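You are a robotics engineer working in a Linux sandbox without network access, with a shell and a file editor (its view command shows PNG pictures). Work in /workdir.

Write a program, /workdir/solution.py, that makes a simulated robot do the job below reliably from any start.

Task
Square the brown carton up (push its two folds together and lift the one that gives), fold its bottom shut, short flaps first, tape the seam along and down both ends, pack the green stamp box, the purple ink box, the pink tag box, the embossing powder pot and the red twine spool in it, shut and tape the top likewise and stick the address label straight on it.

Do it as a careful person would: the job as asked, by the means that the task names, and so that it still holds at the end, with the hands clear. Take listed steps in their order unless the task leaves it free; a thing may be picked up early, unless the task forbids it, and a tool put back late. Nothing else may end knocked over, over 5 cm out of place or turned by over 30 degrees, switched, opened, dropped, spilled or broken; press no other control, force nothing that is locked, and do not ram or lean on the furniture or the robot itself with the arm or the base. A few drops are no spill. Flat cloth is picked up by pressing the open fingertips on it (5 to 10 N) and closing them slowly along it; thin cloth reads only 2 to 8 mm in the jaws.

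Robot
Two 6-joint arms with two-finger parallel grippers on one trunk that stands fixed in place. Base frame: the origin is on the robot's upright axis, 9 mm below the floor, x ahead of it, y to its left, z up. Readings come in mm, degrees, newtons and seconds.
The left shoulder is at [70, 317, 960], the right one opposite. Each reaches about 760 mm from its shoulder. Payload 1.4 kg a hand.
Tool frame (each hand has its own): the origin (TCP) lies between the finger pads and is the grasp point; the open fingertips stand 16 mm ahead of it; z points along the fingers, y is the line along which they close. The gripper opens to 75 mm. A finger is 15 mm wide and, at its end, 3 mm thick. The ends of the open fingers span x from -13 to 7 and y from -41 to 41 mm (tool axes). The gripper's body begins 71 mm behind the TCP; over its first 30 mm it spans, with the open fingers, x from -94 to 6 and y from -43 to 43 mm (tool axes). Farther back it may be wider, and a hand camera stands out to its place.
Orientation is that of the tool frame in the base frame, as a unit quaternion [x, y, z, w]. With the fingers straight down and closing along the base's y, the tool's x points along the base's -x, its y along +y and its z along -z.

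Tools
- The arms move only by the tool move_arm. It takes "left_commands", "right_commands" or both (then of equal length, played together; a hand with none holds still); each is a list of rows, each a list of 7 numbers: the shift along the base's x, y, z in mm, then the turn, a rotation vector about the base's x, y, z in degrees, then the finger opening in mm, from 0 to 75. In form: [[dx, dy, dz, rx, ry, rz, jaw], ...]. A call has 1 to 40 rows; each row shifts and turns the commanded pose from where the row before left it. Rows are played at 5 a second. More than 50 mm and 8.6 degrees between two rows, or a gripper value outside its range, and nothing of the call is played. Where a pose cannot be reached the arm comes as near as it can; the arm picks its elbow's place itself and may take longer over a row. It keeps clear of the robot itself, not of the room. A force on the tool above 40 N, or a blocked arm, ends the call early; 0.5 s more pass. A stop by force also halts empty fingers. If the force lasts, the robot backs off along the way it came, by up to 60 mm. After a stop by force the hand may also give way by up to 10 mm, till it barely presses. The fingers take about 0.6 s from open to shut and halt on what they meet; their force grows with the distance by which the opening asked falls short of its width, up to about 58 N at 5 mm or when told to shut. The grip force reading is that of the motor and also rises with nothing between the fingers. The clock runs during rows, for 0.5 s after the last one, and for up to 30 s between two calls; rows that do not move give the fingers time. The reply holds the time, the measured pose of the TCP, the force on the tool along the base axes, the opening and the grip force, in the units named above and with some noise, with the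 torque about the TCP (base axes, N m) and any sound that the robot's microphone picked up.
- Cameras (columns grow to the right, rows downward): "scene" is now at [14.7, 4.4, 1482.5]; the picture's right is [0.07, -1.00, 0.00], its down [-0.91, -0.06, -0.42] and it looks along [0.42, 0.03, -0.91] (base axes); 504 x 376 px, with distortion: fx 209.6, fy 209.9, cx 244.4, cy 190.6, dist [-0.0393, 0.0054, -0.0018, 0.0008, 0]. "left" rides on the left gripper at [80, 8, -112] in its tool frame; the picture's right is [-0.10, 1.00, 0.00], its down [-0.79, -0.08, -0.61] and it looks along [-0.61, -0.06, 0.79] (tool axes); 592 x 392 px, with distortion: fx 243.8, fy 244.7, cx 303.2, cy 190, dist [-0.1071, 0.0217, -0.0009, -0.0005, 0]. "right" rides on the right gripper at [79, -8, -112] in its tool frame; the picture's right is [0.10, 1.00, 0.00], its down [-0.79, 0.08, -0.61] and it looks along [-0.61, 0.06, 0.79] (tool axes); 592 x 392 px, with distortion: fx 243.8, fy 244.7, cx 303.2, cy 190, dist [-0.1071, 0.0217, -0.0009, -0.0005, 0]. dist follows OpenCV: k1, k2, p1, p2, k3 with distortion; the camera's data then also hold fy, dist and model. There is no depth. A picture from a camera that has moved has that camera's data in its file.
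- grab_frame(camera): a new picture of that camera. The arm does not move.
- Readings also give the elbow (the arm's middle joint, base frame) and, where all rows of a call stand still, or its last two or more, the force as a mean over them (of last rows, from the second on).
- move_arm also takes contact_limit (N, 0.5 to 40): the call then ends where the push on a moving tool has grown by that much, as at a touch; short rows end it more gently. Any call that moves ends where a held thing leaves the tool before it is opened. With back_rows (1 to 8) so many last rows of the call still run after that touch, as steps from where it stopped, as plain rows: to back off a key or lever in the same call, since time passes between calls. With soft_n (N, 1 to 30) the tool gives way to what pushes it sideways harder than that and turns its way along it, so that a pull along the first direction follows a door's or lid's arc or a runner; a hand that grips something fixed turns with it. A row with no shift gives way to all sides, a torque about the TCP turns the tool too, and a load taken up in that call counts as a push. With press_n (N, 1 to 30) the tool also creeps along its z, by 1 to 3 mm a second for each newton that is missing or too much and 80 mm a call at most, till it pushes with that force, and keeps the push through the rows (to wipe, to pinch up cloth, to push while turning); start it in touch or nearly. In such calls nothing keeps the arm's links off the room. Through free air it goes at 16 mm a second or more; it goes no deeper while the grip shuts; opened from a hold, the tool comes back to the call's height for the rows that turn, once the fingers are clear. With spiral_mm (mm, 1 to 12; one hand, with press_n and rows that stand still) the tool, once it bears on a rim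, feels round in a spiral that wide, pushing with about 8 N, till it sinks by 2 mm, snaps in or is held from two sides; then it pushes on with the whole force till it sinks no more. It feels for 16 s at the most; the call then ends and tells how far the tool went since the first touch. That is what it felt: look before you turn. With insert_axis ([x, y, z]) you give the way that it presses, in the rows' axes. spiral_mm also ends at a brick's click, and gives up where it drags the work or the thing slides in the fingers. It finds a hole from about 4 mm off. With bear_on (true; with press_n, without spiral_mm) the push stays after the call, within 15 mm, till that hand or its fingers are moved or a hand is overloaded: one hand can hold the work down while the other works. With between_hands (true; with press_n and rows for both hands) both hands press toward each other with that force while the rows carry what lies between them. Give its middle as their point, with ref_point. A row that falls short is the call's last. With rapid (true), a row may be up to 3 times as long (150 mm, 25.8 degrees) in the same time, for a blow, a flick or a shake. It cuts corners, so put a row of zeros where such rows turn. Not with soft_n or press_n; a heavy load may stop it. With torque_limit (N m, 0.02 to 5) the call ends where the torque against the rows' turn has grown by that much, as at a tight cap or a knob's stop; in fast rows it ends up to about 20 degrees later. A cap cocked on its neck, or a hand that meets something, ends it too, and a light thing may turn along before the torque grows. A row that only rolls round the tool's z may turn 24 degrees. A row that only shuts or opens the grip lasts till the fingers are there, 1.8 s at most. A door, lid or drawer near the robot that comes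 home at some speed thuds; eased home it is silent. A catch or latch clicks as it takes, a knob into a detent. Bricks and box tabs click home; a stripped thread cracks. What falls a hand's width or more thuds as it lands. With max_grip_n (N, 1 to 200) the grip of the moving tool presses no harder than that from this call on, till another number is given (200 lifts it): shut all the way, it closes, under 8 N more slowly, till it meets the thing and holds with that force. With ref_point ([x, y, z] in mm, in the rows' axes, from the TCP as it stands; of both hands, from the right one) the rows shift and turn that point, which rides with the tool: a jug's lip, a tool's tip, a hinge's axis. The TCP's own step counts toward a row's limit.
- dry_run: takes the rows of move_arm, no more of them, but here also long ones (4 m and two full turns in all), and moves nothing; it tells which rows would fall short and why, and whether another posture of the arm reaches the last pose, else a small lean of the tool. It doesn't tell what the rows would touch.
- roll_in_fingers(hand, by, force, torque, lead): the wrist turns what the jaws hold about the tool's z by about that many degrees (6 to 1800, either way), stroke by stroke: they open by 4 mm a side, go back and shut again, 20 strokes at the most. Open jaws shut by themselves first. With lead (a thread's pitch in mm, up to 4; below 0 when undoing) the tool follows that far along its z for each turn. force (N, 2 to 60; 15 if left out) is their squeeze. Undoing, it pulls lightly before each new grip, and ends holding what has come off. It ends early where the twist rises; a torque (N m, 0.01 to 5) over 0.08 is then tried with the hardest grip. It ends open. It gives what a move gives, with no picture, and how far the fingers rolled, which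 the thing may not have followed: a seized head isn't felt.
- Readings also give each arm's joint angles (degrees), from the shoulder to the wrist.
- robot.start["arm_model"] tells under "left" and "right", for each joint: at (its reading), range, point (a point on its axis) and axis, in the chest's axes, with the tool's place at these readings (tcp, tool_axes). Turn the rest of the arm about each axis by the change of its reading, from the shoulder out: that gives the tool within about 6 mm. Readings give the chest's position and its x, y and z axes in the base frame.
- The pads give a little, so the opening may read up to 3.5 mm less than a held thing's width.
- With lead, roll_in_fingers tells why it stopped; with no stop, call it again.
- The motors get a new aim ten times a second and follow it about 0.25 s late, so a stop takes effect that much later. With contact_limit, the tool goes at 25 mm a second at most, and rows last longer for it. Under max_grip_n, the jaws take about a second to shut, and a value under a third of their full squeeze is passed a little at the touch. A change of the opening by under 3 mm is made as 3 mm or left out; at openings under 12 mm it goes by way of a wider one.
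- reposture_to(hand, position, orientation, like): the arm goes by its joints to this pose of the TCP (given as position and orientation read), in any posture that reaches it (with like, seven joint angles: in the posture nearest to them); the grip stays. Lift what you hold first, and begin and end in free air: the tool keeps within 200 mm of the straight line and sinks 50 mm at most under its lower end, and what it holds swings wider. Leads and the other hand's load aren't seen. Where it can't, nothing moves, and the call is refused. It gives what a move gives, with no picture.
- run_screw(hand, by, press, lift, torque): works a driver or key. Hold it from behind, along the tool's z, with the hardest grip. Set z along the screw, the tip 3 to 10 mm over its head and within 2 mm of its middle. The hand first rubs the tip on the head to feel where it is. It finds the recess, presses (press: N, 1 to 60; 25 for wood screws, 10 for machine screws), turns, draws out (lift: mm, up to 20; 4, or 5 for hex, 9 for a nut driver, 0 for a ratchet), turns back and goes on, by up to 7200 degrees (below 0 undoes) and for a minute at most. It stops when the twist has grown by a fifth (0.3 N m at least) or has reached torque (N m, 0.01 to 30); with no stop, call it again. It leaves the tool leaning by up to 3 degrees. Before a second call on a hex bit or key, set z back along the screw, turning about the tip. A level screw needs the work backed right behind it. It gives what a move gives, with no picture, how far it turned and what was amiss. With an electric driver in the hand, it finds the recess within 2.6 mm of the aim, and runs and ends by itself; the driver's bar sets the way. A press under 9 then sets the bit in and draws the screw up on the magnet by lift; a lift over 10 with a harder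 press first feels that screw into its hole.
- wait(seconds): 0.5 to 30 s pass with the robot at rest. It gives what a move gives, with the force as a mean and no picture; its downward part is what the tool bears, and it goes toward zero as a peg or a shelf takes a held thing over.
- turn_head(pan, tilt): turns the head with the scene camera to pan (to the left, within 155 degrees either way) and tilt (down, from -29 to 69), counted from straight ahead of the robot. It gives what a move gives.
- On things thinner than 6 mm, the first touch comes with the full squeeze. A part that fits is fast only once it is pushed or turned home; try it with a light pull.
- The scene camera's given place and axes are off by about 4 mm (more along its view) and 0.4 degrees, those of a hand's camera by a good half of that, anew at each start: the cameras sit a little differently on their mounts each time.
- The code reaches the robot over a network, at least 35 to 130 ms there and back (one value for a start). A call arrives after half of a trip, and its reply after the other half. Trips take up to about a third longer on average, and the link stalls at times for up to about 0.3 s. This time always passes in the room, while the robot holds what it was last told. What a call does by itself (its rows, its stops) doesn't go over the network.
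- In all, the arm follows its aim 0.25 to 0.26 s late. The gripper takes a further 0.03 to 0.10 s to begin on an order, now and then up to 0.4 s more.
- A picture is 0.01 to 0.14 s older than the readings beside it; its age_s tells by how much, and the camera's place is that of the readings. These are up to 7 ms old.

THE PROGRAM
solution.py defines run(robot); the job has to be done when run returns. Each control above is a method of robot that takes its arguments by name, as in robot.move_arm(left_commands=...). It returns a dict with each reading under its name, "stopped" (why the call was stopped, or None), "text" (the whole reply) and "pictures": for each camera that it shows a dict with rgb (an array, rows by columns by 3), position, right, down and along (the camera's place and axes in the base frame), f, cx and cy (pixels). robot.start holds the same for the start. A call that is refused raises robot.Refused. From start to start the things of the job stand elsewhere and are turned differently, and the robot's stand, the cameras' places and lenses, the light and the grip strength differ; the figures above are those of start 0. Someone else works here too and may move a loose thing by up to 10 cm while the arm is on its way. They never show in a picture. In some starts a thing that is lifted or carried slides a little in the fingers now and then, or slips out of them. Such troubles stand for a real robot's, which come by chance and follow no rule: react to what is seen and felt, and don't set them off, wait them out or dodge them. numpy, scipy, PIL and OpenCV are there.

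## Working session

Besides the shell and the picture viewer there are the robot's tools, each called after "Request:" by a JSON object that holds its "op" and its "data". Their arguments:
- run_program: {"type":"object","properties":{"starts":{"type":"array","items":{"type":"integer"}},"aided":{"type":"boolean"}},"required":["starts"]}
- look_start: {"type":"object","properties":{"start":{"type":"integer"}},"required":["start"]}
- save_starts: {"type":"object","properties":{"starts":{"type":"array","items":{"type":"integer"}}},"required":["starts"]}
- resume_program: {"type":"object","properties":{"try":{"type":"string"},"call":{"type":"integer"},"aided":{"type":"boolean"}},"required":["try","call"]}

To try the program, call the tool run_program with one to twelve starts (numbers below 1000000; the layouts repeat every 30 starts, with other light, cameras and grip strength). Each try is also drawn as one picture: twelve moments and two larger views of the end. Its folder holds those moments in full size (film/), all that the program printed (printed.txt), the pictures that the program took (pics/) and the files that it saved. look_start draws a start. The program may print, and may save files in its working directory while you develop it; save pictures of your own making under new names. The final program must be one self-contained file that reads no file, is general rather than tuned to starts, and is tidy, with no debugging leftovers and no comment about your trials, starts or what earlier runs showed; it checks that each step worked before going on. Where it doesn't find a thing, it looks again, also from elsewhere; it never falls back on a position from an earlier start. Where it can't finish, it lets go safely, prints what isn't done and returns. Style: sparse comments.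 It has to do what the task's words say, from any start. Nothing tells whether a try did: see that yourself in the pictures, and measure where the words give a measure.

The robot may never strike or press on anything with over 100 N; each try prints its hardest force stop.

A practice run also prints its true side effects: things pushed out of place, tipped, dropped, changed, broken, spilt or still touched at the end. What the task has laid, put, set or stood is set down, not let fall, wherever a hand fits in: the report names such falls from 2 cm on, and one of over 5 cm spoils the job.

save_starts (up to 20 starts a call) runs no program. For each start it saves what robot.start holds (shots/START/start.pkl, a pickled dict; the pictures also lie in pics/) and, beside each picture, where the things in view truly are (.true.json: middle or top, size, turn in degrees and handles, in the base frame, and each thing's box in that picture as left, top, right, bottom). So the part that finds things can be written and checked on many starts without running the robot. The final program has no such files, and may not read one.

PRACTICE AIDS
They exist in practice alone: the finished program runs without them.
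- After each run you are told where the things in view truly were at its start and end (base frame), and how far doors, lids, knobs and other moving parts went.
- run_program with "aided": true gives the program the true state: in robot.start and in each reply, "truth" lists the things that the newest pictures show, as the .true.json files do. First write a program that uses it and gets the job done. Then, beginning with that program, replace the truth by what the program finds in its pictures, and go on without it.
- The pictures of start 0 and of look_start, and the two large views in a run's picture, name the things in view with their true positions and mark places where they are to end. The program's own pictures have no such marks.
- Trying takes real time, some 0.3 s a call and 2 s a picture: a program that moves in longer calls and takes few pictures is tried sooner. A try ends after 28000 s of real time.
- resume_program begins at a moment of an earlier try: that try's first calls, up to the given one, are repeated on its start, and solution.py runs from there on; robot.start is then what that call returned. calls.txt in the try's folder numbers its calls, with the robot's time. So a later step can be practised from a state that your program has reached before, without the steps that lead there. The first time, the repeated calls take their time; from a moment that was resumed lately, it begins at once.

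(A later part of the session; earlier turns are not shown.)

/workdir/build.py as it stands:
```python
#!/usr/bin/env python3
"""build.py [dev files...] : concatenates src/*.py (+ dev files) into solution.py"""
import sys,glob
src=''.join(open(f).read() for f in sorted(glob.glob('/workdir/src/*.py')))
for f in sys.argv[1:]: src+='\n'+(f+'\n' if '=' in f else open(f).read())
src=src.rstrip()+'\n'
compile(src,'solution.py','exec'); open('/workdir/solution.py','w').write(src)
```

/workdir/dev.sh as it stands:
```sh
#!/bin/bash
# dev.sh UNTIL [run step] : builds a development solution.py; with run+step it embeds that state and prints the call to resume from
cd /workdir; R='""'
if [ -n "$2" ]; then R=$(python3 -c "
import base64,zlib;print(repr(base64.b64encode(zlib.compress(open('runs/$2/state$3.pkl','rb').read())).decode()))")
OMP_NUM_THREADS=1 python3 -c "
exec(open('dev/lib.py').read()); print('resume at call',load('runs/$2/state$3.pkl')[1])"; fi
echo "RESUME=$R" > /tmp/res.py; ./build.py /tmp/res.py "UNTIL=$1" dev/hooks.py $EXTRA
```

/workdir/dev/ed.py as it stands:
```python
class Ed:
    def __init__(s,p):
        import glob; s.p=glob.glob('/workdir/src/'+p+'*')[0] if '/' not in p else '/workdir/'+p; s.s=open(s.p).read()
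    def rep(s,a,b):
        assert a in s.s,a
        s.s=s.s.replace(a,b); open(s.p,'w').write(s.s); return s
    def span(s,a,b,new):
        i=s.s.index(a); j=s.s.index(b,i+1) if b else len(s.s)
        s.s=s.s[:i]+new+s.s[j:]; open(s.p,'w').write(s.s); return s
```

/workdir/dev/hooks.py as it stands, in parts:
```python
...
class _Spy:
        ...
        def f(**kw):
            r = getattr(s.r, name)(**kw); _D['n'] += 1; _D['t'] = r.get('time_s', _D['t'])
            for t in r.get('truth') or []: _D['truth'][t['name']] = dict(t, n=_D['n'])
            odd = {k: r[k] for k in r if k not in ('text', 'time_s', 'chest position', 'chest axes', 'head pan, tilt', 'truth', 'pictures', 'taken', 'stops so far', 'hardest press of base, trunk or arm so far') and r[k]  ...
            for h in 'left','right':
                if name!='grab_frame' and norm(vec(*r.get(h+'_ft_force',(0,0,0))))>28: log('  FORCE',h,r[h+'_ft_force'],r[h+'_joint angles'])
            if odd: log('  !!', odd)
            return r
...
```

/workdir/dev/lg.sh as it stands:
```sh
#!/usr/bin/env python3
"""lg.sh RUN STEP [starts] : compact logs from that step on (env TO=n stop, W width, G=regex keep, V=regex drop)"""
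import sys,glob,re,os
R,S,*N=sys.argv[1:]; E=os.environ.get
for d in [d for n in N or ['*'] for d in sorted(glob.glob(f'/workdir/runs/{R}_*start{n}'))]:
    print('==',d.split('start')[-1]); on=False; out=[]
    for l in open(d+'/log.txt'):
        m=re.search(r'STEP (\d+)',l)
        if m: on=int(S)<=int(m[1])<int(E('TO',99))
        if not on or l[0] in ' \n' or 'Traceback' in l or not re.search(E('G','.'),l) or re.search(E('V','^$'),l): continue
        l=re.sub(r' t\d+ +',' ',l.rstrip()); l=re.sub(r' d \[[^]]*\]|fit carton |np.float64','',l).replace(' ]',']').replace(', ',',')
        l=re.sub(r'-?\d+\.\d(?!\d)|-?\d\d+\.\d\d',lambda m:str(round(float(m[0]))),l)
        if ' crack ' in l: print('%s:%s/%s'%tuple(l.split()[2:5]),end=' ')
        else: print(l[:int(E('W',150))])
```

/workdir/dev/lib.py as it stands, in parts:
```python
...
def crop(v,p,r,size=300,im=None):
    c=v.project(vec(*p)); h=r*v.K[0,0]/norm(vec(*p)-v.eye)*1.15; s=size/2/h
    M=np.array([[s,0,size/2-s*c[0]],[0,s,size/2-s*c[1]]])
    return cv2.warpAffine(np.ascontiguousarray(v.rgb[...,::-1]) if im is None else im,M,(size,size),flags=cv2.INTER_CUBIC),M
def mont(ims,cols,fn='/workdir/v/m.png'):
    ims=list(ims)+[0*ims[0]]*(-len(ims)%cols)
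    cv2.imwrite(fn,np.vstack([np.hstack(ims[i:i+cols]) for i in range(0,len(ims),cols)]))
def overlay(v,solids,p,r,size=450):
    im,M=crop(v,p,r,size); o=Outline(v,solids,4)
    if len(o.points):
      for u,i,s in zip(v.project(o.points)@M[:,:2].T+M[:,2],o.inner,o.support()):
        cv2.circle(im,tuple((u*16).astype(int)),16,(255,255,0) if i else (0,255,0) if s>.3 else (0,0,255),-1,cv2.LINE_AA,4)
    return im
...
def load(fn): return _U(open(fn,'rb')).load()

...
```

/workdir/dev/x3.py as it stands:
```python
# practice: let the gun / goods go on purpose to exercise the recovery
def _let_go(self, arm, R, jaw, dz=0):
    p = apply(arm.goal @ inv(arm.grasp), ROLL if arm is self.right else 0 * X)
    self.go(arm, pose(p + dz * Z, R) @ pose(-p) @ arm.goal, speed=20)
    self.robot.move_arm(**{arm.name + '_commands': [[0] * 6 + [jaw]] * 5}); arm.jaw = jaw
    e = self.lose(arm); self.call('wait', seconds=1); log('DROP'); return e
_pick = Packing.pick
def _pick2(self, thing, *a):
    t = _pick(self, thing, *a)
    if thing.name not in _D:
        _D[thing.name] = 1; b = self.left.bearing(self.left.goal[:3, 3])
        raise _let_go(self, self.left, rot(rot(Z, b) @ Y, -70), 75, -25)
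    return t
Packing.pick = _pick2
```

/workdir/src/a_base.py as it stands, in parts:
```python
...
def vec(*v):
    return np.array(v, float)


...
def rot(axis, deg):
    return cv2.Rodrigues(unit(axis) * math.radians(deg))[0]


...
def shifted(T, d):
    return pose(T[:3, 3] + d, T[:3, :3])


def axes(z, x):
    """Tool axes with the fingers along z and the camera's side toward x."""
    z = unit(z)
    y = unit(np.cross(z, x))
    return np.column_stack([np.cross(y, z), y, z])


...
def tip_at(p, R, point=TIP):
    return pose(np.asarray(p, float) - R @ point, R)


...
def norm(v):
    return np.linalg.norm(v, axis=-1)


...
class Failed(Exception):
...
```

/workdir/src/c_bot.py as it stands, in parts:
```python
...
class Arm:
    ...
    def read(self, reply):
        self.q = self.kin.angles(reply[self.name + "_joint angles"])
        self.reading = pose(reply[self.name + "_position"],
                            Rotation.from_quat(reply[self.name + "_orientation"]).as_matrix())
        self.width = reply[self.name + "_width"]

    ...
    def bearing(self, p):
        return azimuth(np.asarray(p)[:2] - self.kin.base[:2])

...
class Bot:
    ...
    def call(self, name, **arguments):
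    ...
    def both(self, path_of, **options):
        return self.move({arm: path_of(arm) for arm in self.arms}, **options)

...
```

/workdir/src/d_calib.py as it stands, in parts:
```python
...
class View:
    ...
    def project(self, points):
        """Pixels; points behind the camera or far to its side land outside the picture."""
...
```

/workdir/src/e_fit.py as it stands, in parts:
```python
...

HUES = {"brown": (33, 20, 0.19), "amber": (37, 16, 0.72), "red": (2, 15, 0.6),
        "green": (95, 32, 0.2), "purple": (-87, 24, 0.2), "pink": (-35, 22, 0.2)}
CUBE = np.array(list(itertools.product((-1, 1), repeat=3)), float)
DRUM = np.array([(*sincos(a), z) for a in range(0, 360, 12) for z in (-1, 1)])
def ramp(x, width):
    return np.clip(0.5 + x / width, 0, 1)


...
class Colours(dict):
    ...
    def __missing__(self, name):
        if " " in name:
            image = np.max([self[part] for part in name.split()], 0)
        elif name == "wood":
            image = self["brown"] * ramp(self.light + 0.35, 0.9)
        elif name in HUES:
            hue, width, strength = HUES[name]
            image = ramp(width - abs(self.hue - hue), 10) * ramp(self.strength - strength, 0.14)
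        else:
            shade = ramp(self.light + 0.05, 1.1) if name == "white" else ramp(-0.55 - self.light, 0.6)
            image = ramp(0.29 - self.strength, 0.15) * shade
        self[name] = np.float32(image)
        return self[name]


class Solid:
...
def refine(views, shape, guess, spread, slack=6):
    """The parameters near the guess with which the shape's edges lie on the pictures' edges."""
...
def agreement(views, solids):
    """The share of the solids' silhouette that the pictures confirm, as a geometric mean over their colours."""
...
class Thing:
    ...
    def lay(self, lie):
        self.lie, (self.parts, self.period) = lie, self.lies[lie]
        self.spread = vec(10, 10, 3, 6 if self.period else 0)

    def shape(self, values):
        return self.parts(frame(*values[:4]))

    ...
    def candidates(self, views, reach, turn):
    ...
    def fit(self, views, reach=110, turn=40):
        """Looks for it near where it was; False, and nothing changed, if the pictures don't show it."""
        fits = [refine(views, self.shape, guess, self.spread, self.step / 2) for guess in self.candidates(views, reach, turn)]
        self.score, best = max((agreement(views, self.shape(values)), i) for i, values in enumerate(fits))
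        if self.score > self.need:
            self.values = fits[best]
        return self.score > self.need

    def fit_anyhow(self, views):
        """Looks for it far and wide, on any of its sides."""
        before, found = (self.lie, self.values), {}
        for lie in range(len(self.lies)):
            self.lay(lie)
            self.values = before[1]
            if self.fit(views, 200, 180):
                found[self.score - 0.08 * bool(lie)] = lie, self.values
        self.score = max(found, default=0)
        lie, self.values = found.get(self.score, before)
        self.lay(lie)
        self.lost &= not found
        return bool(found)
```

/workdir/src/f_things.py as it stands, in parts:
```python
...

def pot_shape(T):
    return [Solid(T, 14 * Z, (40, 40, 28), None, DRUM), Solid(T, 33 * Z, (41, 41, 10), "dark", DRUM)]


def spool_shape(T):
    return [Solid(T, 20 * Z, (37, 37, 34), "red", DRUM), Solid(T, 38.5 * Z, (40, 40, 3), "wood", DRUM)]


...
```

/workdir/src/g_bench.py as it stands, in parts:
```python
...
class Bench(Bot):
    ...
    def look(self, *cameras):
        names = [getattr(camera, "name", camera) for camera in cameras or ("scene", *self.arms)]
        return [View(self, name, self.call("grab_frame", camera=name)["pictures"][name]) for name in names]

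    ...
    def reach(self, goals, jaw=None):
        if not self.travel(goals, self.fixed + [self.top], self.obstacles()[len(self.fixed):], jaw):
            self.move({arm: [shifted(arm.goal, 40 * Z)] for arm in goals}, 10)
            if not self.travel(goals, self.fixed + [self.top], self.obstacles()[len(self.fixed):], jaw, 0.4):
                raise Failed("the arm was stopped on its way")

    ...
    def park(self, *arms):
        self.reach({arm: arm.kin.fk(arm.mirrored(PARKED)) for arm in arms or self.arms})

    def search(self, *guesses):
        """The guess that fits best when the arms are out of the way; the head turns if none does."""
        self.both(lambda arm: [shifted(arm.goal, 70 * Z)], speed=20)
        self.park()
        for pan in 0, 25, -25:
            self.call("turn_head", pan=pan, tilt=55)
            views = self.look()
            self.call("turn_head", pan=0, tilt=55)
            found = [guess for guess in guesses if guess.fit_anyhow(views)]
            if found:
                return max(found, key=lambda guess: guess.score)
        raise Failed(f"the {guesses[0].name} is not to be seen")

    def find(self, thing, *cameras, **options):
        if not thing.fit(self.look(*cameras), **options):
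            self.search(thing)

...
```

View /workdir/v/m.png

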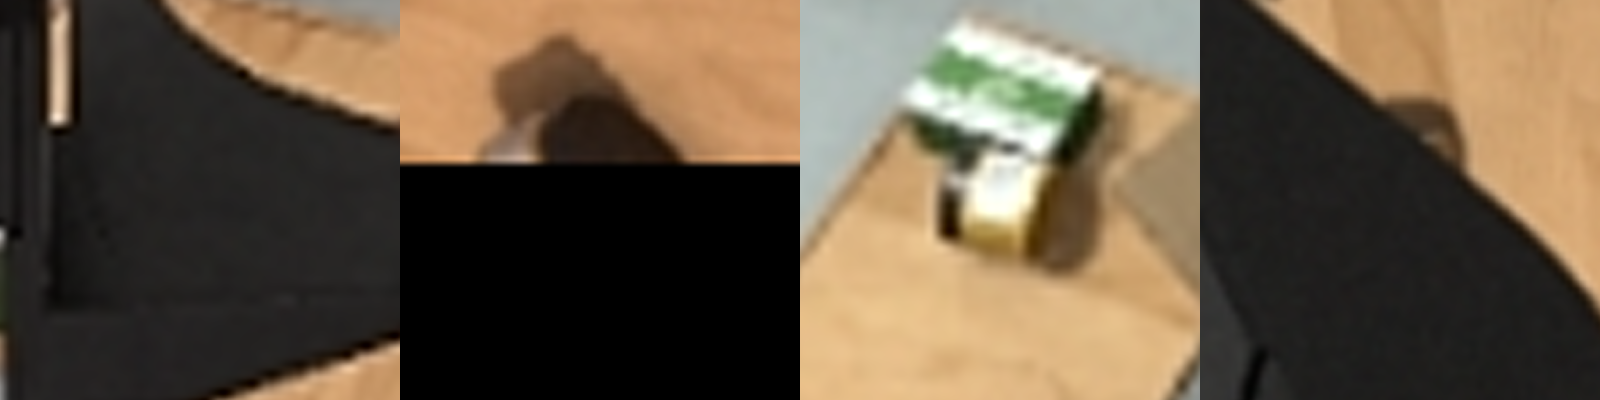

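```bash
cd /workdir && cat src/a_base.py src/c_bot.py
```

```text
import itertools
import math
from functools import cached_property, partial

import cv2
import numpy as np
from scipy.linalg import block_diag
from scipy.optimize import least_squares
from scipy.sparse import coo_matrix
from scipy.sparse.csgraph import connected_components
from scipy.spatial.transform import Rotation

X, Y, Z = np.eye(3)


def vec(*v):
    return np.array(v, float)


def unit(v):
    return np.asarray(v, float) / np.linalg.norm(v)


def rot(axis, deg):
    return cv2.Rodrigues(unit(axis) * math.radians(deg))[0]


def from_rotvec(deg):
    return cv2.Rodrigues(np.radians(np.asarray(deg, float)))[0]


def to_rotvec(R):
    return np.degrees(Rotation.from_matrix(R).as_rotvec())


def wrap(deg, period=360.0):
    return (deg + period / 2) % period - period / 2


def pose(p=(0, 0, 0), R=None):
    T = np.eye(4)
    T[:3, 3] = p
    if R is not None:
        T[:3, :3] = R
    return T


def inv(T):
    return pose(-T[:3, :3].T @ T[:3, 3], T[:3, :3].T)


def apply(T, p):
    return np.asarray(p, float) @ T[:3, :3].T + T[:3, 3]


def carried(T, balls):
    """Balls (centre and radius) as placed by one frame or many."""
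    centres = balls[:, :3] @ np.swapaxes(T[..., :3, :3], -1, -2) + T[..., None, :3, 3]
    return np.concatenate([centres, 0 * centres[..., :1] + balls[:, 3:]], -1)


def shifted(T, d):
    return pose(T[:3, 3] + d, T[:3, :3])


def axes(z, x):
    """Tool axes with the fingers along z and the camera's side toward x."""
    z = unit(z)
    y = unit(np.cross(z, x))
    return np.column_stack([np.cross(y, z), y, z])


TIP = vec(0, 0, 16)
DOWN = axes(-Z, -X)


def tip_at(p, R, point=TIP):
    return pose(np.asarray(p, float) - R @ point, R)


def frame(x, y, z, yaw):
    s, c = sincos(yaw)
    entries = np.broadcast_arrays(c, -s, 0, x, s, c, 0, y, 0, 0, 1, z, 0, 0, 0, 1)
    return np.stack(entries, -1).reshape(entries[0].shape + (4, 4))


def turned(T, deg):
    return T @ pose(R=rot(Z, deg))


def azimuth(v):
    return math.degrees(math.atan2(v[1], v[0]))


def heading(T):
    return azimuth(T[:3, 0])


def sincos(deg):
    return np.sin(np.radians(deg)), np.cos(np.radians(deg))


def turn_between(A, B):
    return to_rotvec(B[:3, :3] @ A[:3, :3].T)


def blend(A, B, s, point=TIP):
    R = from_rotvec(s * turn_between(A, B)) @ A[:3, :3]
    return tip_at((1 - s) * apply(A, point) + s * apply(B, point), R, point)


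def norm(v):
    return np.linalg.norm(v, axis=-1)


def dot(a, b):
    return (a * b).sum(-1)


class Failed(Exception):
    pass


# ---------------------------------------------------------------- motion

STIFFNESS = np.radians(vec(80, 80, 80, 10, 10, 10))
NO_FORCE = np.zeros(3)
FRICTION = vec(0.12, 0.3, 0.28, 0.25, 0.25, 0.22)
FLEX = vec(0.03, 0.035, 0.025, 0.31, 0.7, 0.3)
BACKLASH = -vec(0.12, 0.02, 0, 0.01, 0.02, 0.01)


def detour(start, end, rooms, spread, wanted):
    """A short path that keeps each kind of room as wanted, or as much as its ends allow; and what it lacks of that."""
    s = np.linspace(0, 1, 21)
    bends = np.array([np.interp(s, (0, 0.25, 0.75, 1), shape) for shape in ((0, 1, 0, 0), (0, 0, 1, 0))]).T
    line = start + s[:, None] * (end - start)
    direct = np.array(rooms(line[None]))
    need = np.minimum(wanted, np.minimum(direct[..., :1] + 2 * wanted * s, direct[..., -1:] + 2 * wanted * (1 - s)))
    best, lack, random = np.zeros((2, len(start))), need - direct, np.random.default_rng(0)
    for scale in (1, 1, 0.6, 0.4, 0.25, 0.15) if lack.max() > 0.15 * wanted else ():
        tries = best + scale * np.linspace(0, 1.3, 90)[:, None, None] * random.normal(0, spread, (90,) + best.shape)
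        paths = line + bends @ tries
        lacks = np.maximum(need - rooms(paths), 0).max(0)
        i = (dot(lacks, lacks) + 20 * norm(np.diff(paths, axis=1) / spread).sum(1)).argmin()
        best, lack = tries[i], lacks[i]
    return line + bends @ best, lack.max()


def as_balls(points, radius=0):
    return np.pad(points, ((0, 0), (0, 1)), constant_values=radius)


def apart(balls, others):
    a, b = balls[..., :3], np.swapaxes(others[..., :3], -1, -2)
    squared = dot(a, a)[..., None] + (b * b).sum(-2)[..., None, :] - 2 * a @ b
    return (np.sqrt(abs(squared)) - balls[..., 3:] - others[..., None, :, 3]).min((-1, -2))


def clearance(balls, solids):
    return np.min([solid.gap(balls).min(-1) for solid in solids], 0, initial=np.inf)


class Arm:
    """The joints are springs: a force is made by aiming beyond the pose wanted."""

    def __init__(self, start, name):
        self.name, self.side = name, 1 if name == "left" else -1
        self.kin, self.told = Kinematics(start, name), Kinematics(start, name)
        self.offset, self.trim, self.sense = np.zeros((3, 6))
        self.mount = np.eye(4)
        self.jaw = np.clip(start[name + "_width"], 0, 75)
        self.release()
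        self.read(start)
        self.camera = inv(self.reading) @ camera_pose(start["pictures"][name])
        self.resync()

    def release(self):
        self.point, self.load, self.thing, self.held = TIP, (TIP, 0), None, None

    def hold(self, thing, grasp, point=None, load=(TIP, 0)):
        """The grasp, the working point and the weight's place are given in the thing's frame."""
        back, corners = inv(grasp), thing.corners[::1 + len(thing.corners) // 36]
        self.thing, self.grasp, self.hold_as = thing, grasp, partial(self.hold, thing, point=point, load=load)
        self.point, self.load = TIP if point is None else apply(back, point), (apply(back, load[0]), load[1])
        self.held = carried(back, as_balls(corners, 4))

    def read(self, reply):
        self.q = self.kin.angles(reply[self.name + "_joint angles"])
        self.reading = pose(reply[self.name + "_position"],
                            Rotation.from_quat(reply[self.name + "_orientation"]).as_matrix())
        self.width = reply[self.name + "_width"]

    def resync(self):
        self.force = NO_FORCE
        self.sent, self.goal = self.reading, self.pose
        self.track = self.kin.solve(self.goal)[0]

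    def effort(self, q, force):
        return self.kin.torque(q, self.point, force) + self.kin.torque(q, self.load[0], self.load[1] * Z)

    def misreading(self, q, effort, sense):
        return self.offset + BACKLASH * sense - FLEX * (self.kin.weight(q) + effort)

    @property
    def pose(self):
        true = self.q + self.misreading(self.q, self.effort(self.q, self.force), self.sense)
        return self.kin.fk(true) @ inv(self.told.fk(self.q)) @ self.reading

    @property
    def tip(self):
        return apply(self.pose, self.point)

    def bearing(self, p):
        return azimuth(np.asarray(p)[:2] - self.kin.base[:2])

    def balls(self, bare=False):
        return self.kin.balls(self.kin.solve(self.pose)[0], self.width, None if bare else self.held)

    def mirrored(self, q):
        return vec(*q) * (-self.side, 1, 1, 1, -self.side, -self.side)

    def room(self, q, solids=(), other=None, jaw=None, bare=False):
        """Millimetres between the arm in these postures and the robot itself, the solids or the other arm's balls."""
        jaw = self.jaw if jaw is None else jaw
        aimed, balls = self.told.balls(q - self.offset, jaw), self.kin.balls(q, jaw, None if bare else self.held)[..., 6:, :]
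        own = np.minimum(apart(aimed[..., 14:, :], aimed[..., :5, :]), clearance(aimed[..., 6:, :], ROBOT_BODY)) - 10
        return np.minimum(np.minimum(own, clearance(balls, solids)), np.inf if other is None else apart(balls, other) - 10)

    def command(self, T, force):
        """The pose to send so that the tool comes to rest at T, pushing with this force."""
        kin = self.kin
        q = kin.solve(kin.nearest(T, self.point))[0]
        self.sense = np.clip(self.sense + (q - self.track) / 0.15, -1, 1)
        self.track = q
        effort = self.effort(q, force)
        aim = q - self.misreading(q, effort, self.sense) + effort / STIFFNESS + FRICTION * self.sense + self.trim
        low = np.maximum(kin.low + 0.5, (-180, -180, 20, -180, -180, -180))
        return self.told.fk(np.clip(aim, low, kin.high - 0.5))


class Bot:
    def __init__(self, robot):
        self.robot = robot
        self.arms = self.left, self.right = Arm(robot.start, "left"), Arm(robot.start, "right")
        self.mount = np.eye(4)
        self.heard = ""

    def call(self, name, **arguments):
        try:
            reply = getattr(self.robot, name)(**arguments)
        except self.robot.Refused as refusal:
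            raise Failed(f"{name} was refused: {refusal}")
        if "left_position" in reply:
            for arm in self.arms:
                arm.read(reply)
        self.heard += str(reply.get("heard", ""))
        for arm in self.arms:
            gone = f"({arm.name} hand): the held thing left" in str(reply.get("stopped"))
            if arm.thing and (gone or arm.width < min(np.ptp(arm.thing.corners, axis=0).min() - 2, 8)):
                raise self.lose(arm)
        return reply

    def lose(self, arm):
        thing = arm.thing
        thing.values[:2], thing.lost = (arm.pose @ inv(arm.grasp))[:2, 3], True
        arm.release()
        for arm in self.arms:
            arm.resync()
        return Failed(f"the {thing.name} slipped out of the fingers")

    def move(self, paths, speed=35, turn=6.5, jaw=None, **options):
        """Plays waypoints (a pose, or a pose and a force) for one arm or both. False if it ended early."""
        length = max(map(len, paths.values()))
        ways = {}
        for arm, path in paths.items():
            way = [(arm.goal, arm.force)] + [w if isinstance(w, tuple) else (w, NO_FORCE) for w in path]
            ways[arm] = way + way[-1:] * (length + 1 - len(way))
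            arm.jaw = arm.jaw if jaw is None else jaw
        rows = []
        for i in range(length):
            legs = {arm: way[i] + way[i + 1] for arm, way in ways.items()}
            n = math.ceil(max(max(norm(B[:3, 3] - A[:3, 3]) / speed, norm(turn_between(A, B)) / turn,
                                  norm(g - f) / 2.5, 1) for A, f, B, g in legs.values()) - 0.01)
            for s in np.arange(1, n + 1) / n:
                for arm, (A, f, B, g) in legs.items():
                    arm.goal, arm.force = blend(A, B, s, arm.point), f + s * (g - f)
                rows += self.rows_to({arm: arm.command(arm.goal, arm.force) for arm in legs})
        for i in range(0, len(rows), 40):
            reply = self.call("move_arm", **options,
                              **{arm.name + "_commands": [row[arm] for row in rows[i:i + 40]] for arm in paths})
            if reply["stopped"] or "as far as the arm can" in reply["text"] or "would meet" in reply["text"]:
                for arm in paths:
                    arm.resync()
                return False
        return True

    @staticmethod
    def rows_to(commands):
        steps = {arm: np.r_[T[:3, 3] - arm.sent[:3, 3], turn_between(arm.sent, T)] for arm, T in commands.items()}
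        n = math.ceil(max(max(norm(step[:3]) / 49, norm(step[3:]) / 8.5, 0.5) for step in steps.values()))
        for arm, T in commands.items():
            arm.sent = T
        return [{arm: [*map(float, step / n), float(arm.jaw)] for arm, step in steps.items()}] * n

    def go(self, arm, *path, **options):
        return self.move({arm: path}, **options)

    def both(self, path_of, **options):
        return self.move({arm: path_of(arm) for arm in self.arms}, **options)

    def grip(self, arm, jaw, **options):
        self.go(arm, *[(arm.goal, arm.force)] * 2, jaw=jaw, **options)
        return arm.width

    def settle(self, *arms, times=2):
        """Takes out what friction and load leave between the goal and the pose reached."""
        for _ in range(times):
            for arm in arms:
                miss = arm.track - arm.kin.solve(arm.pose)[0]
                beyond = miss * arm.sense < 0
                arm.trim = arm.trim + np.where(beyond, miss - np.clip(miss, -FRICTION, FRICTION), miss)
                arm.sense = np.where(beyond & (abs(miss) > 0.12), np.sign(miss), arm.sense)
            self.move({arm: [arm.goal] for arm in arms})

    def travel(self, goals, fences, solids, jaw=None, haste=1):
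        """Moves one arm or both to free poses, by the joints and around what is in the way."""
        def rooms(q):
            limits = np.minimum(np.minimum(q - arm.kin.low, arm.kin.high - q).min(-1), q[..., 2] - 28)
            balls = arm.kin.balls(q, arm.jaw, arm.held)[..., 6:, :]
            return arm.room(q, (), other), clearance(balls, fences), clearance(balls, solids or fences), 10 * limits

        plans = []
        for order in itertools.permutations(goals):
            paths, worst = {}, 0
            other = next((arm.balls() for arm in self.arms if arm not in goals), None)
            for arm in order:
                end = arm.kin.solve(arm.kin.nearest(goals[arm], arm.point))[0]
                paths[arm], lack = detour(arm.track, end, rooms, vec(10, 14, 18, 18, 14, 20), 25)
                other, worst = arm.kin.balls(paths[arm], arm.jaw, arm.held), max(worst, lack)
            plans.append((worst, paths))
            if worst < 8:
                break
        worst, paths = min(plans, key=lambda plan: plan[0])
        if worst > 24:
            raise Failed("there is no free way for the arm")
        ways = {arm: arm.kin.fk(path) for arm, path in paths.items()}
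        rows = np.max([[max(norm(B[:3, 3] - A[:3, 3]) / 42, norm(turn_between(A, B)) / 7.5, 1e-3) for A, B in zip(way, way[1:])]
                       for way in ways.values()], 0)
        pace = np.r_[0.4, np.ones(int(rows.sum())), 0.5, 0.2]
        stops = np.interp(pace.cumsum() / pace.sum(), np.r_[0, rows.cumsum() / rows.sum()], range(21))
        for arm in paths:
            arm.trim = 0 * arm.trim
        return self.move({arm: list(arm.kin.fk(np.array([np.interp(stops, range(21), q) for q in path.T]).T))
                          for arm, path in paths.items()}, 49 * haste, 8.5 * haste, jaw)
```

```bash
cd /workdir && cat > dev/t60.py <<'E'
exec(open('/workdir/dev/lib.py').read())
ims=[]
for fn in sorted(glob.glob('runs/06[69]_start*/f[34]*_embossing.pkl'))[::2][:5]+['runs/069_start46/f413_embossing.pkl']:
    th,before,views,a,kw=load(fn)
    v=views[-1]
    c=v.colours
    vis=np.uint8(255*np.dstack([c['white'],c['amber'],c['dark']]))
    hs=np.uint8(np.dstack([np.clip((c.hue-20)*6,0,255)]*3))
    ims.append(np.vstack([crop(v,th.values[:3]+20*Z,45,250,im)[0] for im in (None,vis,hs)]))
mont(ims,6)
E
OMP_NUM_THREADS=1 python3 dev/t60.py
```

```text
(no output)
```

View /workdir/v/m.png

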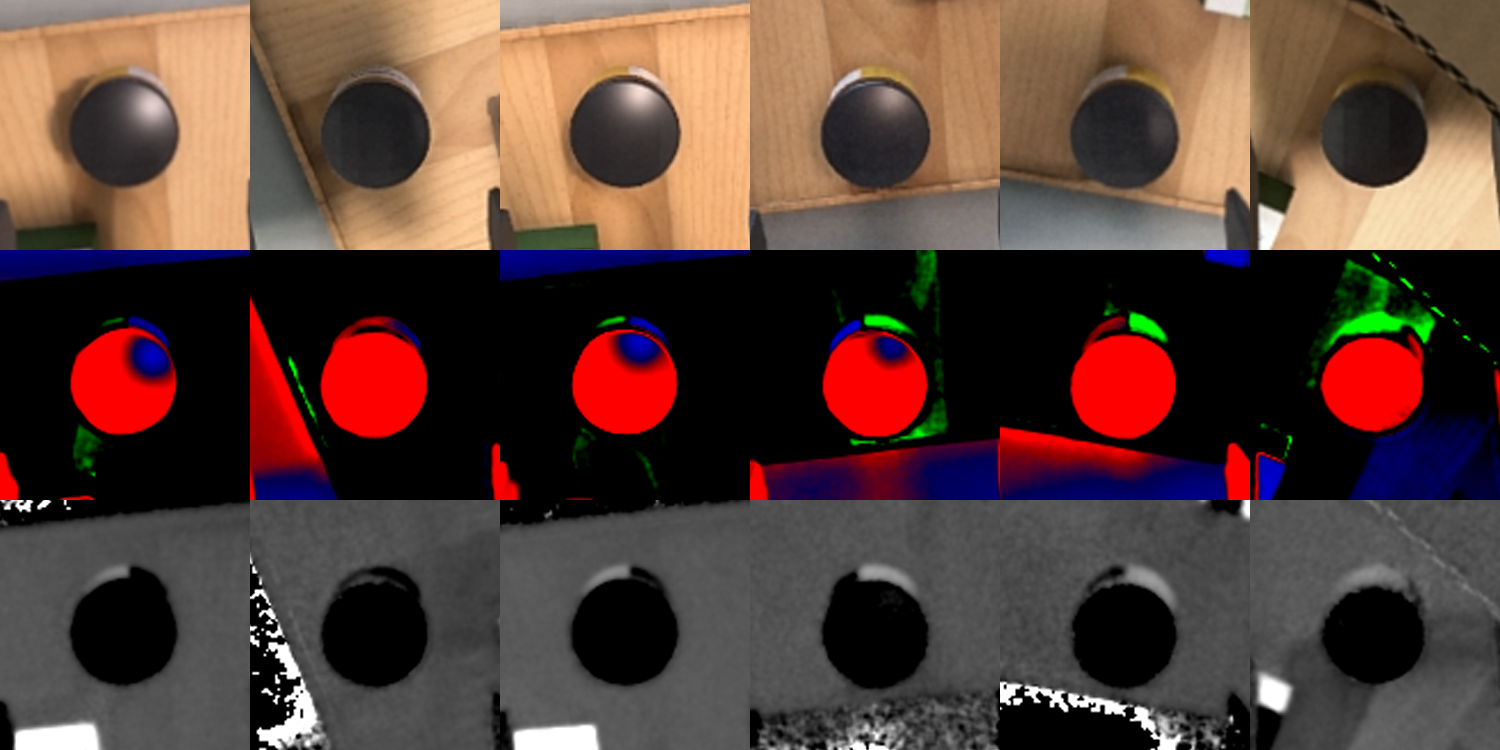

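```bash
cd /workdir && python3 - <<'E'
exec(open('/workdir/dev/ed.py').read())
Ed('e_').rep('''"red": (2, 15, 0.6),
        "green"''','''"gold": (51, 9, 0.35), "red": (2, 15, 0.6),
        "green"''')
Ed('f_').rep('''def pot_shape(T):
    return [Solid(T, 14 * Z, (40, 40, 28), None, DRUM), Solid(T, 33 * Z, (41, 41, 10), "dark", DRUM)]''','''def pot_shape(T):
    body = None if T[2, 2] > 0.7 else "gold white"
    return [Solid(T, 14 * Z, (40, 40, 28), body, DRUM), Solid(T, 33 * Z, (41, 41, 10), "dark" if T[2, 2] > -0.7 else None, DRUM)]''')
Ed('g_').span('''    def search(self, *guesses):''','''    def find(self''','''    def overlook(self, place):
        arm = min((arm for arm in self.arms if not arm.thing), key=lambda arm: norm(arm.kin.base - place))
        out = rot(Z, arm.bearing(place)) @ X
        tip = vec(*(arm.kin.base + 330 * out)[:2], self.table + 290)
        self.reach({arm: tip_at(tip, axes(place - 50 * out - tip, -out))}, 0)

    def search(self, *guesses):
        """The guess that fits best when the arms are out of the way; if none does, the head and a hand look from elsewhere."""
        self.both(lambda arm: [shifted(arm.goal, 70 * Z)], speed=20)
        self.park()
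        for pan in 0, 25, -25:
            if pan or guesses[0] in self.goods:
                self.overlook(guesses[0].values[:3] + 4 * pan * Y)
            self.call("turn_head", pan=pan, tilt=55)
            views = self.look()
            self.call("turn_head", pan=0, tilt=55)
            found = [guess for guess in guesses if guess.fit_anyhow(views, 320 if pan else 170)]
            if found:
                return max(found, key=lambda guess: guess.score)
        raise Failed(f"the {guesses[0].name} is not to be seen")

''')
Ed('e_').rep('def fit_anyhow(self, views):','def fit_anyhow(self, views, reach):').rep('self.fit(views, 200, 180)','self.fit(views, reach, 180)').rep('"""Looks for it far and wide, on any of its sides."""','"""Looks for it turned any way and on any of its sides."""')
E
grep -n "def find\|def search\|def overlook" src/g_bench.py; grep -n "search(\|fit_anyhow" src/*.py; EXTRA=dev/x3.py ./dev.sh 6 069_start43 6
```

```text
58:    def overlook(self, place):
64:    def search(self, *guesses):
79:    def find(self, thing, *cameras, **options):
src/e_fit.py:227:    def fit_anyhow(self, views, reach):
src/g_bench.py:64:    def search(self, *guesses):
src/g_bench.py:74:            found = [guess for guess in guesses if guess.fit_anyhow(views, 320 if pan else 170)]
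src/g_bench.py:81:            self.search(thing)
src/g_bench.py:86:            self.search(thing)
src/g_bench.py:91:                self.search(thing)
src/h_square.py:197:        self.things[0] = best or self.search(*guesses)
src/j_pack.py:127:            self.search(thing)
resume at call 289
```

```bash
cd /workdir && python3 - <<'E'
exec(open('/workdir/dev/ed.py').read())
Ed('g_').rep('''            self.call("turn_head", pan=0, tilt=55)
            found =''','''            self.call("turn_head", pan=0, tilt=55)
            self.park()
            found =''')
E
sed -i 's/if thing.name not in _D:/if thing.name not in _D and "box" not in thing.name:/' dev/x3.py; EXTRA=dev/x3.py ./dev.sh 6 069_start43 6
```

```text
resume at call 289
```

Request:
{"op": "resume_program", "data": {"try": "069_start43", "call": 289, "aided": true}}

```text
start 43: the program ran to its end; ended at 892 s after 174 calls; force stops 1, the hardest at 40 N; side effects: order powder was dropped, not set down; embossing powder pot was let fall 5 cm into its place; picture: runs/070_start43/film.png
truly, at the start (base frame, mm): green stamp box middle [516.0, 579.0, 758.0], turned -13.0 degrees; brown carton inside top [474.0, 161.0, 816.0], turned -77.0 degrees; purple ink box middle [496.0, 493.0, 756.0], turned -13.0 degrees; pink tag box middle [476.0, 406.0, 754.0], turned -13.0 degrees; embossing powder pot middle [586.0, 520.0, 762.0], turned -13.0 degrees; red twine spool middle [565.0, 427.0, 763.0], turned -13.0 degrees; address label middle [623.0, -340.0, 812.0], turned -65.0 degrees; brown carton back bottom flap middle [464.0, 5.0, 748.0], turned to 0.0 degrees (shut 90.0, open 0.0); brown carton right bottom flap middle [474.0, -23.0, 742.0], turned to -0.0 degrees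 (shut 90.0, open 0.0); brown carton front bottom flap middle [431.0, 151.0, 739.0], turned to 0.0 degrees (shut 90.0, open 0.0); brown carton left bottom flap middle [428.0, 182.0, 745.0], turned to 0.0 degrees (shut 90.0, open 0.0); brown carton back wall middle [550.0, 25.0, 748.0], turned to 178.0 degrees (shut 90.0, open 0.0); brown carton left wall middle [511.0, 200.0, 745.0], turned to 2.0 degrees (shut 90.0, open 0.0); red tape gun middle [584.0, -149.0, 766.0], turned 2.0 degrees; brown carton back top flap middle [637.0, 44.0, 748.0], turned to 0.0 degrees (shut 90.0, open 0.0); brown carton front top flap middle [604.0, 190.0, 739.0], turned to 0.0 degrees (shut 90.0, open 0.0)
truly, at the end (base frame, mm): brown carton middle [387.0, 56.0, 790.0], turned 63.0 degrees; green stamp box middle [534.0, 583.0, 758.0], turned -14.0 degrees; brown carton inside top [456.0, 21.0, 745.0], turned 63.0 degrees; purple ink box middle [514.0, 33.0, 757.0], turned -117.0 degrees; pink tag box middle [478.0, -36.0, 755.0], turned 61.0 degrees; embossing powder pot middle [555.0, 506.0, 764.0], turned -66.0 degrees; red twine spool middle [538.0, 453.0, 763.0], turned -12.0 degrees; address label middle [623.0, -340.0, 812.0], turned -65.0 degrees; brown carton front top flap middle [388.0, 55.0, 878.0], turned to 0.9 degrees (shut 90.0, open 0.0); brown carton right top flap middle [517.0, 142.0, 861.0], turned to -49.4 degrees (shut 90.0, open 0.0); brown carton right wall middle [504.0, 116.0, 790.0], turned to 89.8 degrees (shut 90.0, open 0.0); brown carton front bottom flap middle [421.0, 38.0, 739.0], turned to 90.0 degrees (shut 90.0, open 0.0); brown carton right bottom flap middle [487.0, 82.0, 743.0], turned to 89.7 degrees (shut 90.0, open 0.0); brown carton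 left bottom flap middle [424.0, -40.0, 743.0], turned to 89.7 degrees (shut 90.0, open 0.0); brown carton back bottom flap middle [490.0, 4.0, 739.0], turned to 90.0 degrees (shut 90.0, open 0.0); brown carton left wall middle [407.0, -74.0, 790.0], turned to 89.8 degrees (shut 90.0, open 0.0)
truly, parts that move: brown carton back bottom flap turns from 90 (shut) to 0 (open) degrees: 0 at the start, -1.5 to 90.6 on the way, 90 at the end; brown carton right bottom flap turns from 90 (shut) to 0 (open) degrees: -0 at the start, -0 to 101 on the way, 89.7 at the end; brown carton front bottom flap turns from 90 (shut) to 0 (open) degrees: 0 at the start, -1.5 to 90.3 on the way, 90 at the end; brown carton left bottom flap turns from 90 (shut) to 0 (open) degrees: 0 at the start, 0 to 100.8 on the way, 89.7 at the end; brown carton back wall turns from 90 (shut) to 0 (open) degrees: 178 at the start, 45 to 178 on the way, 90.2 at the end; brown carton left wall turns from 90 (shut) to 0 (open) degrees: 2 at the start, 2 to 135 on the way, 89.8 at the end; brown carton back top flap turns from 90 (shut) to 0 (open) degrees: 0 at the start, -1.4 to 2.2 on the way, 0.3 at the end; brown carton front top flap turns from 90 (shut) to 0 (open) degrees: 0 at the start, -0.1 to 6.2 on the way, 0.9 at the end
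FAILED 6 463 Failed('the embossing powder pot cannot be gripped')
```

```bash
cd /workdir && V="STEP|heard|carton|^$|box" W=150 dev/lg.sh 070 6 | grep -v " NO 0.[012]" | grep -v "^[0-9]* ok" | head -70
```

```text
== 43
289 place 79 [-12 0 0 4]
294 clamp [2 111 2] [3 -112 -2]
319 gripped 37 [1 -2 3]
324 set [-0 -2 -1] 37
333 gripped 38 [1 0 2]
340 set [-2 0 -1] 38
350 gripped 41 [0 0 1]
357 set [-2 3 -1] 41
362 fit embossing powder pot ok 0.53 [585 512 736 -13] [([586,520,762],-13)]
362 plan embossing powder pot 19 [0 -25 0] [-3 64 9]
367 gripped 40 [3 -1 4]
369 !! {'stopped': 'stopped in row 11 (left hand): the force on the tool passed its limit at 40 N (the readings are from after the stop); the commande
371 DROP
371 TROUBLE the embossing powder pot slipped out of the fingers
394 fit embossing powder pot ok 0.45 [274 327 736 -13] [([555,506,764],-66)]
405 fit embossing powder pot ok 0.43 [285 235 736 -13] [([555,506,764],-66)]
417 fit embossing powder pot ok 0.42 [285 236 736 -13] [([555,506,764],-66)]
418 plan embossing powder pot 0.06 [0 10 0] [-3 -64 9]
425 TROUBLE the embossing powder pot cannot be gripped
436 fit embossing powder pot ok 0.42 [285 236 735 -13] [([555,506,764],-66)]
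437 plan embossing powder pot 0.06 [0 10 0] [-3 -64 9]
444 TROUBLE the embossing powder pot cannot be gripped
455 fit embossing powder pot ok 0.42 [285 236 735 -13] [([555,506,764],-66)]
456 plan embossing powder pot 0.06 [0 10 0] [-3 -64 9]
463 TROUBLE the embossing powder pot cannot be gripped
<run_path>.Failed: the embossing powder pot cannot be gripped
```

```bash
cd /workdir && grep "^38[0-9] .*embossing" runs/070_start43/log.txt | cut -c1-120; ls runs/070_start43/f38*; cat > dev/t60.py <<'E'
exec(open('/workdir/dev/lib.py').read())
ims=[]
th,before,views,a,kw=load(sorted(glob.glob('runs/070_start43/f38*_embossing.pkl'))[0])
v=views[1]
ims.append(cv2.resize(v.rgb[...,::-1],(400,400)))
p=(555,498,760)
ims.append(crop(v,p,70,400)[0])
c=v.colours
ims.append(crop(v,p,70,400,np.uint8(255*np.dstack([c['white'],c['gold'],c['dark']])))[0])
th,before,views,a,kw=load('runs/070_start43/f405_embossing.pkl')
ims.append(overlay(views[1],th.solids,th.values[:3],90,400))
mont(ims,4)
E
OMP_NUM_THREADS=1 python3 dev/t60.py
```

```text
380 t696   fit embossing powder pot NO 0.24 [594.5 516.3 736.2 -13.3] d [0 0 0 0] [([555.0, 506.0, 764.0], -66.0)]
380 t696   fit embossing powder pot NO 0.18 [594.5 516.3 736.2 -13.3] d [0 0 0 0] [([555.0, 506.0, 764.0], -66.0)]
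380 t696   fit embossing powder pot NO 0.19 [594.5 516.3 736.2 -13.3] d [0 0 0 0] [([555.0, 506.0, 764.0], -66.0)]
387 t710   fit embossing powder pot NO 0.19 [594.5 516.3 736.2 -13.3] d [0 0 0 0] [([555.0, 506.0, 764.0], -66.0)]
387 t710   fit embossing powder pot NO 0.19 [594.5 516.3 736.2 -13.3] d [0 0 0 0] [([555.0, 506.0, 764.0], -66.0)]
387 t710   fit embossing powder pot NO 0.28 [594.5 516.3 736.2 -13.3] d [0 0 0 0] [([555.0, 506.0, 764.0], -66.0)]
runs/070_start43/f380_embossing.jpg
runs/070_start43/f380_embossing.pkl
runs/070_start43/f387_embossing.jpg
runs/070_start43/f387_embossing.pkl
```

View /workdir/v/m.png

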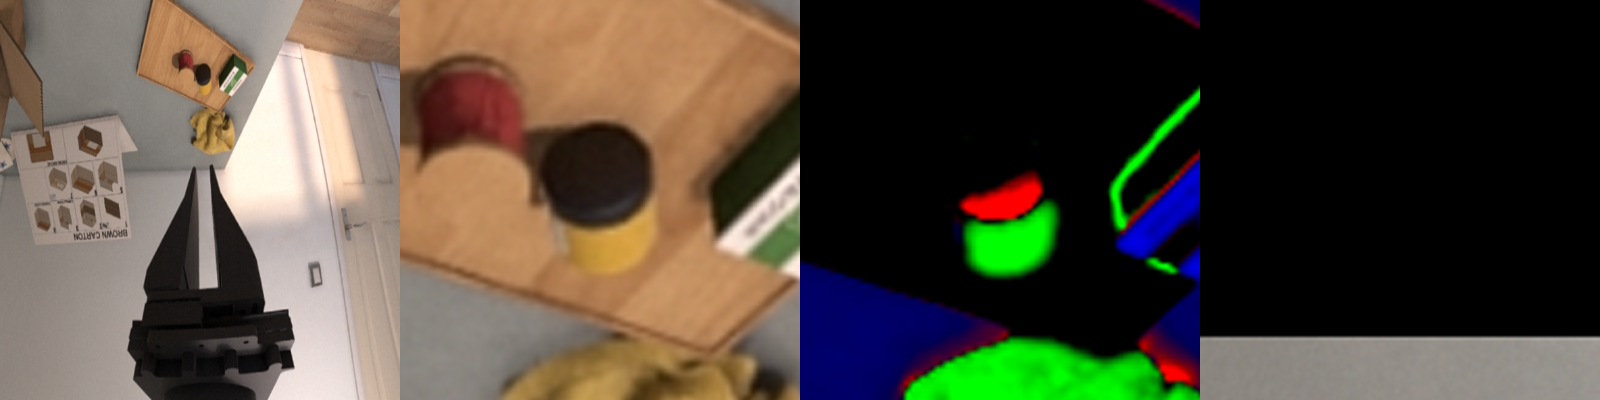

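```bash
cd /workdir && cat > dev/t60.py <<'E'
exec(open('/workdir/dev/lib.py').read())
th,before,views,a,kw=load(sorted(glob.glob('runs/070_start43/f38*_embossing.pkl'))[0])
v=views[1]; c=v.colours
for p in (548,488,760),(548,492,765),(534,560,745):
    u=v.project(vec(*p)).round().astype(int); print(v.rgb[u[1],u[0]],[round(float(getattr(c,k)[u[1],u[0]]),2) for k in('hue','strength','light')])
print(v.rgb[340,300],[round(float(getattr(c,k)[340,300]),2) for k in('hue','strength','light')])
print(v.rgb[60,120],[round(float(getattr(c,k)[60,120]),2) for k in('hue','strength','light')])
E
OMP_NUM_THREADS=1 python3 dev/t60.py
```

```text
[37 26 20] [25.17, 0.4, -1.7]
[37 27 25] [8.1, 0.24, -1.62]
[33 36 14] [70.39, 0.73, -1.71]
[33 31 31] [-120.11, 0.06, -1.56]
[132 127 120] [-179.53, 0.02, -0.21]
```

```bash
cd /workdir && python3 - <<'E'
exec(open('/workdir/dev/ed.py').read())
Ed('e_').rep('''            image = ramp(0.29 - self.strength, 0.15) * shade''','''            image = ramp(np.interp(self.light, (-1.7, -1), (0.48, 0.29)) - self.strength, 0.15) * shade''')
Ed('g_').rep('''        tip = vec(*(arm.kin.base + 330 * out)[:2], self.table + 290)
        self.reach({arm: tip_at(tip, axes(place - 50 * out - tip, -out))}, 0)''','''        tip = vec(*(arm.kin.base + np.clip((place - arm.kin.base) @ out - 130, 230, 420) * out)[:2], self.table + 280)
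        self.reach({arm: tip_at(tip, axes(place - 60 * out - tip, -out))}, 0)''')
E
cat dev/t12.py; cat > dev/t61.py <<'E'
exec(open('/workdir/dev/lib.py').read())
th,before,views,a,kw=load(sorted(glob.glob('runs/070_start43/f38*_embossing.pkl'))[0])
th.values=before; print(th.fit_anyhow(views,170),th.lie,th.score,th.values)
th,before,views,a,kw=load('runs/069_start46/f429_embossing.pkl')
th.values=before; print(th.fit_anyhow(views,170),th.lie,th.score,th.values)
for fn in sorted(glob.glob('runs/06[0-9]_*/f*_embossing.pkl')+glob.glob('runs/06[0-9]_*/f*_label.pkl')):
    if '069' in fn and int(fn.split('/f')[1][:3])>420: continue
    th,before,views,a,kw=load(fn); old,s=th.values.copy(),th.score
    th.values=before; th.fit(views,*a,**kw)
    if norm(th.values[:2]-old[:2])>1.5 or abs(th.score-s)>.08: print(fn,round(s,2),round(th.score,2),th.values-old)
E
OMP_NUM_THREADS=1 python3 dev/t61.py
```

```text
exec(open('/workdir/dev/lib.py').read())
def one(n):
    vs=cal047(n)[1] if n in S047 and not glob.glob(f'/workdir/runs/*_start{n}/survey.pkl') else survey_of(n)
    if sum(not v.arm for v in vs)>1: vs=[v for v in vs if v.arm]+[[v for v in vs if not v.arm][-1]]
    b=object.__new__(Bench); b.things=[]; L=layout(n); t=time.time()
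    try: b.take_stock(vs)
    except Failed as e: print(e)
    K={'carton':'flat','tape gun':'gun','address label':'label'}
    print(n,'%.0fs'%(time.time()-t),*['%s %.2f %s'%(th.name[:3],th.score,'' if K.get(th.name,th.name) not in L else ','.join('%.0f'%x for x in wrap(th.values-L[K.get(th.name,th.name)],vec(1e4,1e4,1e4,360 if th.name in K else th.period or 1)))) for th in b.things],sep=' | ')
    if hasattr(b,'edge'):
        v=[v for v in vs if not v.arm][0]; im=v.rgb[...,::-1].copy()
        for u in v.project(apply(b.edge,grid([0,FREE_DEPTH],range(-700,800,25),[0]))): cv2.circle(im,tuple(u.astype(int)),1,(0,0,255),-1)
        pickle.dump(dict(edge=b.edge,table=b.table,**{K.get(th.name,th.name):th.values for th in b.things}),open(f'/workdir/dev/cache/L{n%30}.pkl','wb'))
        return im[90:340]
if __name__=='__main__':
    from multiprocessing import Pool
    ims=Pool(2).map(one,list(map(int,sys.argv[1:])),1); mont([i for i in ims if i is not None],3)
False 2 0 [594.5 516.3 736.2 -13.3]
False 2 0 [545.1 134.1 737.5  66.1]
runs/062_start28/f374_embossing.pkl 0.66 0.54 [-0.2 -0.2  0.1  0. ]
runs/062_start34/f406_embossing.pkl 0.68 0.33 [ 3.7 -3.3 -0.2  0. ]
runs/062_start36/f349_embossing.pkl 0.7 0.46 [0.  0.3 0.1 0. ]
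runs/063_start27/f373_embossing.pkl 0.71 0.62 [-0.8 -0.2  0.5  0. ]
runs/063_start30/f397_embossing.pkl 0.7 0.47 [0.2 0.6 0.2 0. ]
runs/063_start33/f388_embossing.pkl 0.77 0.57 [0.3 0.2 0.1 0. ]
runs/063_start35/f359_embossing.pkl 0.73 0.45 [0.3 0.3 0.1 0. ]
runs/063_start67/f364_embossing.pkl 0.79 0.87 [-0.  0.  0.  0.]
runs/063_start67/f379_embossing.pkl 0.75 0.65 [-0.   0.3  0.2  0. ]
runs/066_start29/f357_embossing.pkl 0.69 0.37 [ 2.9 -2.  -0.1  0. ]
runs/066_start39/f335_embossing.pkl 0.72 0.8 [0. 0. 0. 0.]
runs/066_start39/f350_embossing.pkl 0.77 0.59 [ 0.2 -0.4 -0.1  0. ]
runs/066_start42/f360_embossing.pkl 0.7 0.54 [-0.  0. -0.  0.]
runs/066_start43/f059_embossing.pkl 0.7 0.78 [-0.3 -0.2  1.  -0. ]
runs/066_start43/f375_embossing.pkl 0.59 0.46 [ 0.   0.1 -0.1  0. ]
runs/066_start44/f367_embossing.pkl 0.71 0.51 [0.1 0.2 0.1 0. ]
runs/069_start46/f413_embossing.pkl 0.55 0.77 [-0.  -0.1  0.   0. ]
```

```bash
cd /workdir && cat > dev/t62.py <<'E'
exec(open('/workdir/dev/lib.py').read())
th,before,views,a,kw=load(sorted(glob.glob('runs/070_start43/f38*_embossing.pkl'))[0])
th.lay(1); ims=[]
th.values=before
for g in list(th.candidates(views,170,180))[1:]+[vec(553,497,736,205)]:
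    r=refine(views,th.shape,g,th.spread,th.step/2); print(g,r,agreement(views,th.shape(r)))
    ims.append(overlay(views[1],th.shape(r),r[:3]+20*Z,60,300))
mont(ims,4)
E
OMP_NUM_THREADS=1 python3 dev/t62.py
```

```text
[764.5 496.3 736.2  76.7] [760.7 497.3 734.7  75.9] 0.1464941421069846
[764.5 531.3 736.2 -73.3] [763.8 534.2 734.7 -72.6] 0.1719068150712752
[759.5 521.3 736.2 -73.3] [758.1 526.5 738.7 -71.6] 0.19257137065891997
[553. 497. 736. 205.] [556.9 499.4 736.2 204. ] 0.33659085778636016
```

View /workdir/v/m.png

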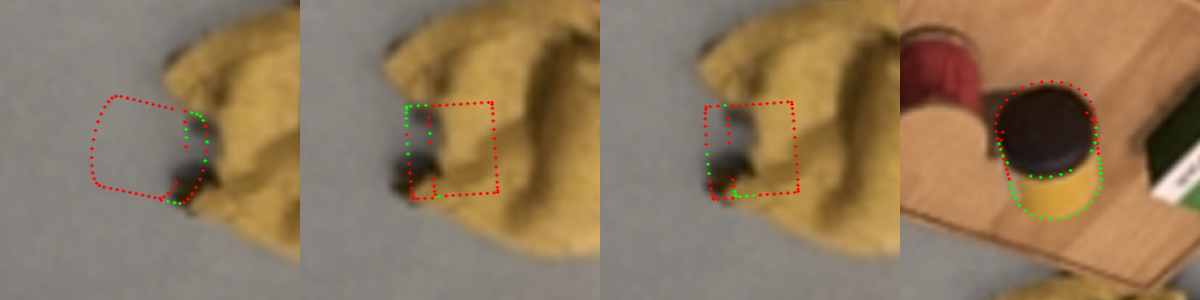

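```bash
cd /workdir && python3 - <<'E'
exec(open('/workdir/dev/ed.py').read())
Ed('e_').rep('''            image = ramp(np.interp(self.light, (-1.7, -1), (0.48, 0.29)) - self.strength, 0.15) * shade''','''            image = ramp(0.29 - self.strength, 0.15) * shade''').rep('''        elif name in HUES:''','''        elif name == "black":
            image = ramp(-1.1 - self.light, 0.6)
        elif name in HUES:''')
Ed('f_').span('def pot_shape','def spool_shape','''def pot_shape(T):
    body, lid = (None, "dark") if T[2, 2] > 0.7 else ("gold white", "black" if T[2, 2] > -0.7 else None)
    return [Solid(T, 14 * Z, (40, 40, 28), body, DRUM), Solid(T, 33 * Z, (41, 41, 10), lid, DRUM)]


''')
Ed('g_').rep('320 if pan else 170','(24 if pan else 16) * (guess.step + 2)')
E
sed -i 's/views,170/views,112/; /^for fn in/,$d' dev/t61.py; OMP_NUM_THREADS=1 python3 dev/t61.py;  EXTRA=dev/x3.py ./dev.sh 6 069_start46 6
```

```text
True 1 0.41990137539707056 [ 557.2  500.1  736.2 -152.6]
False 2 0 [545.1 134.1 737.5  66.1]
resume at call 318
```

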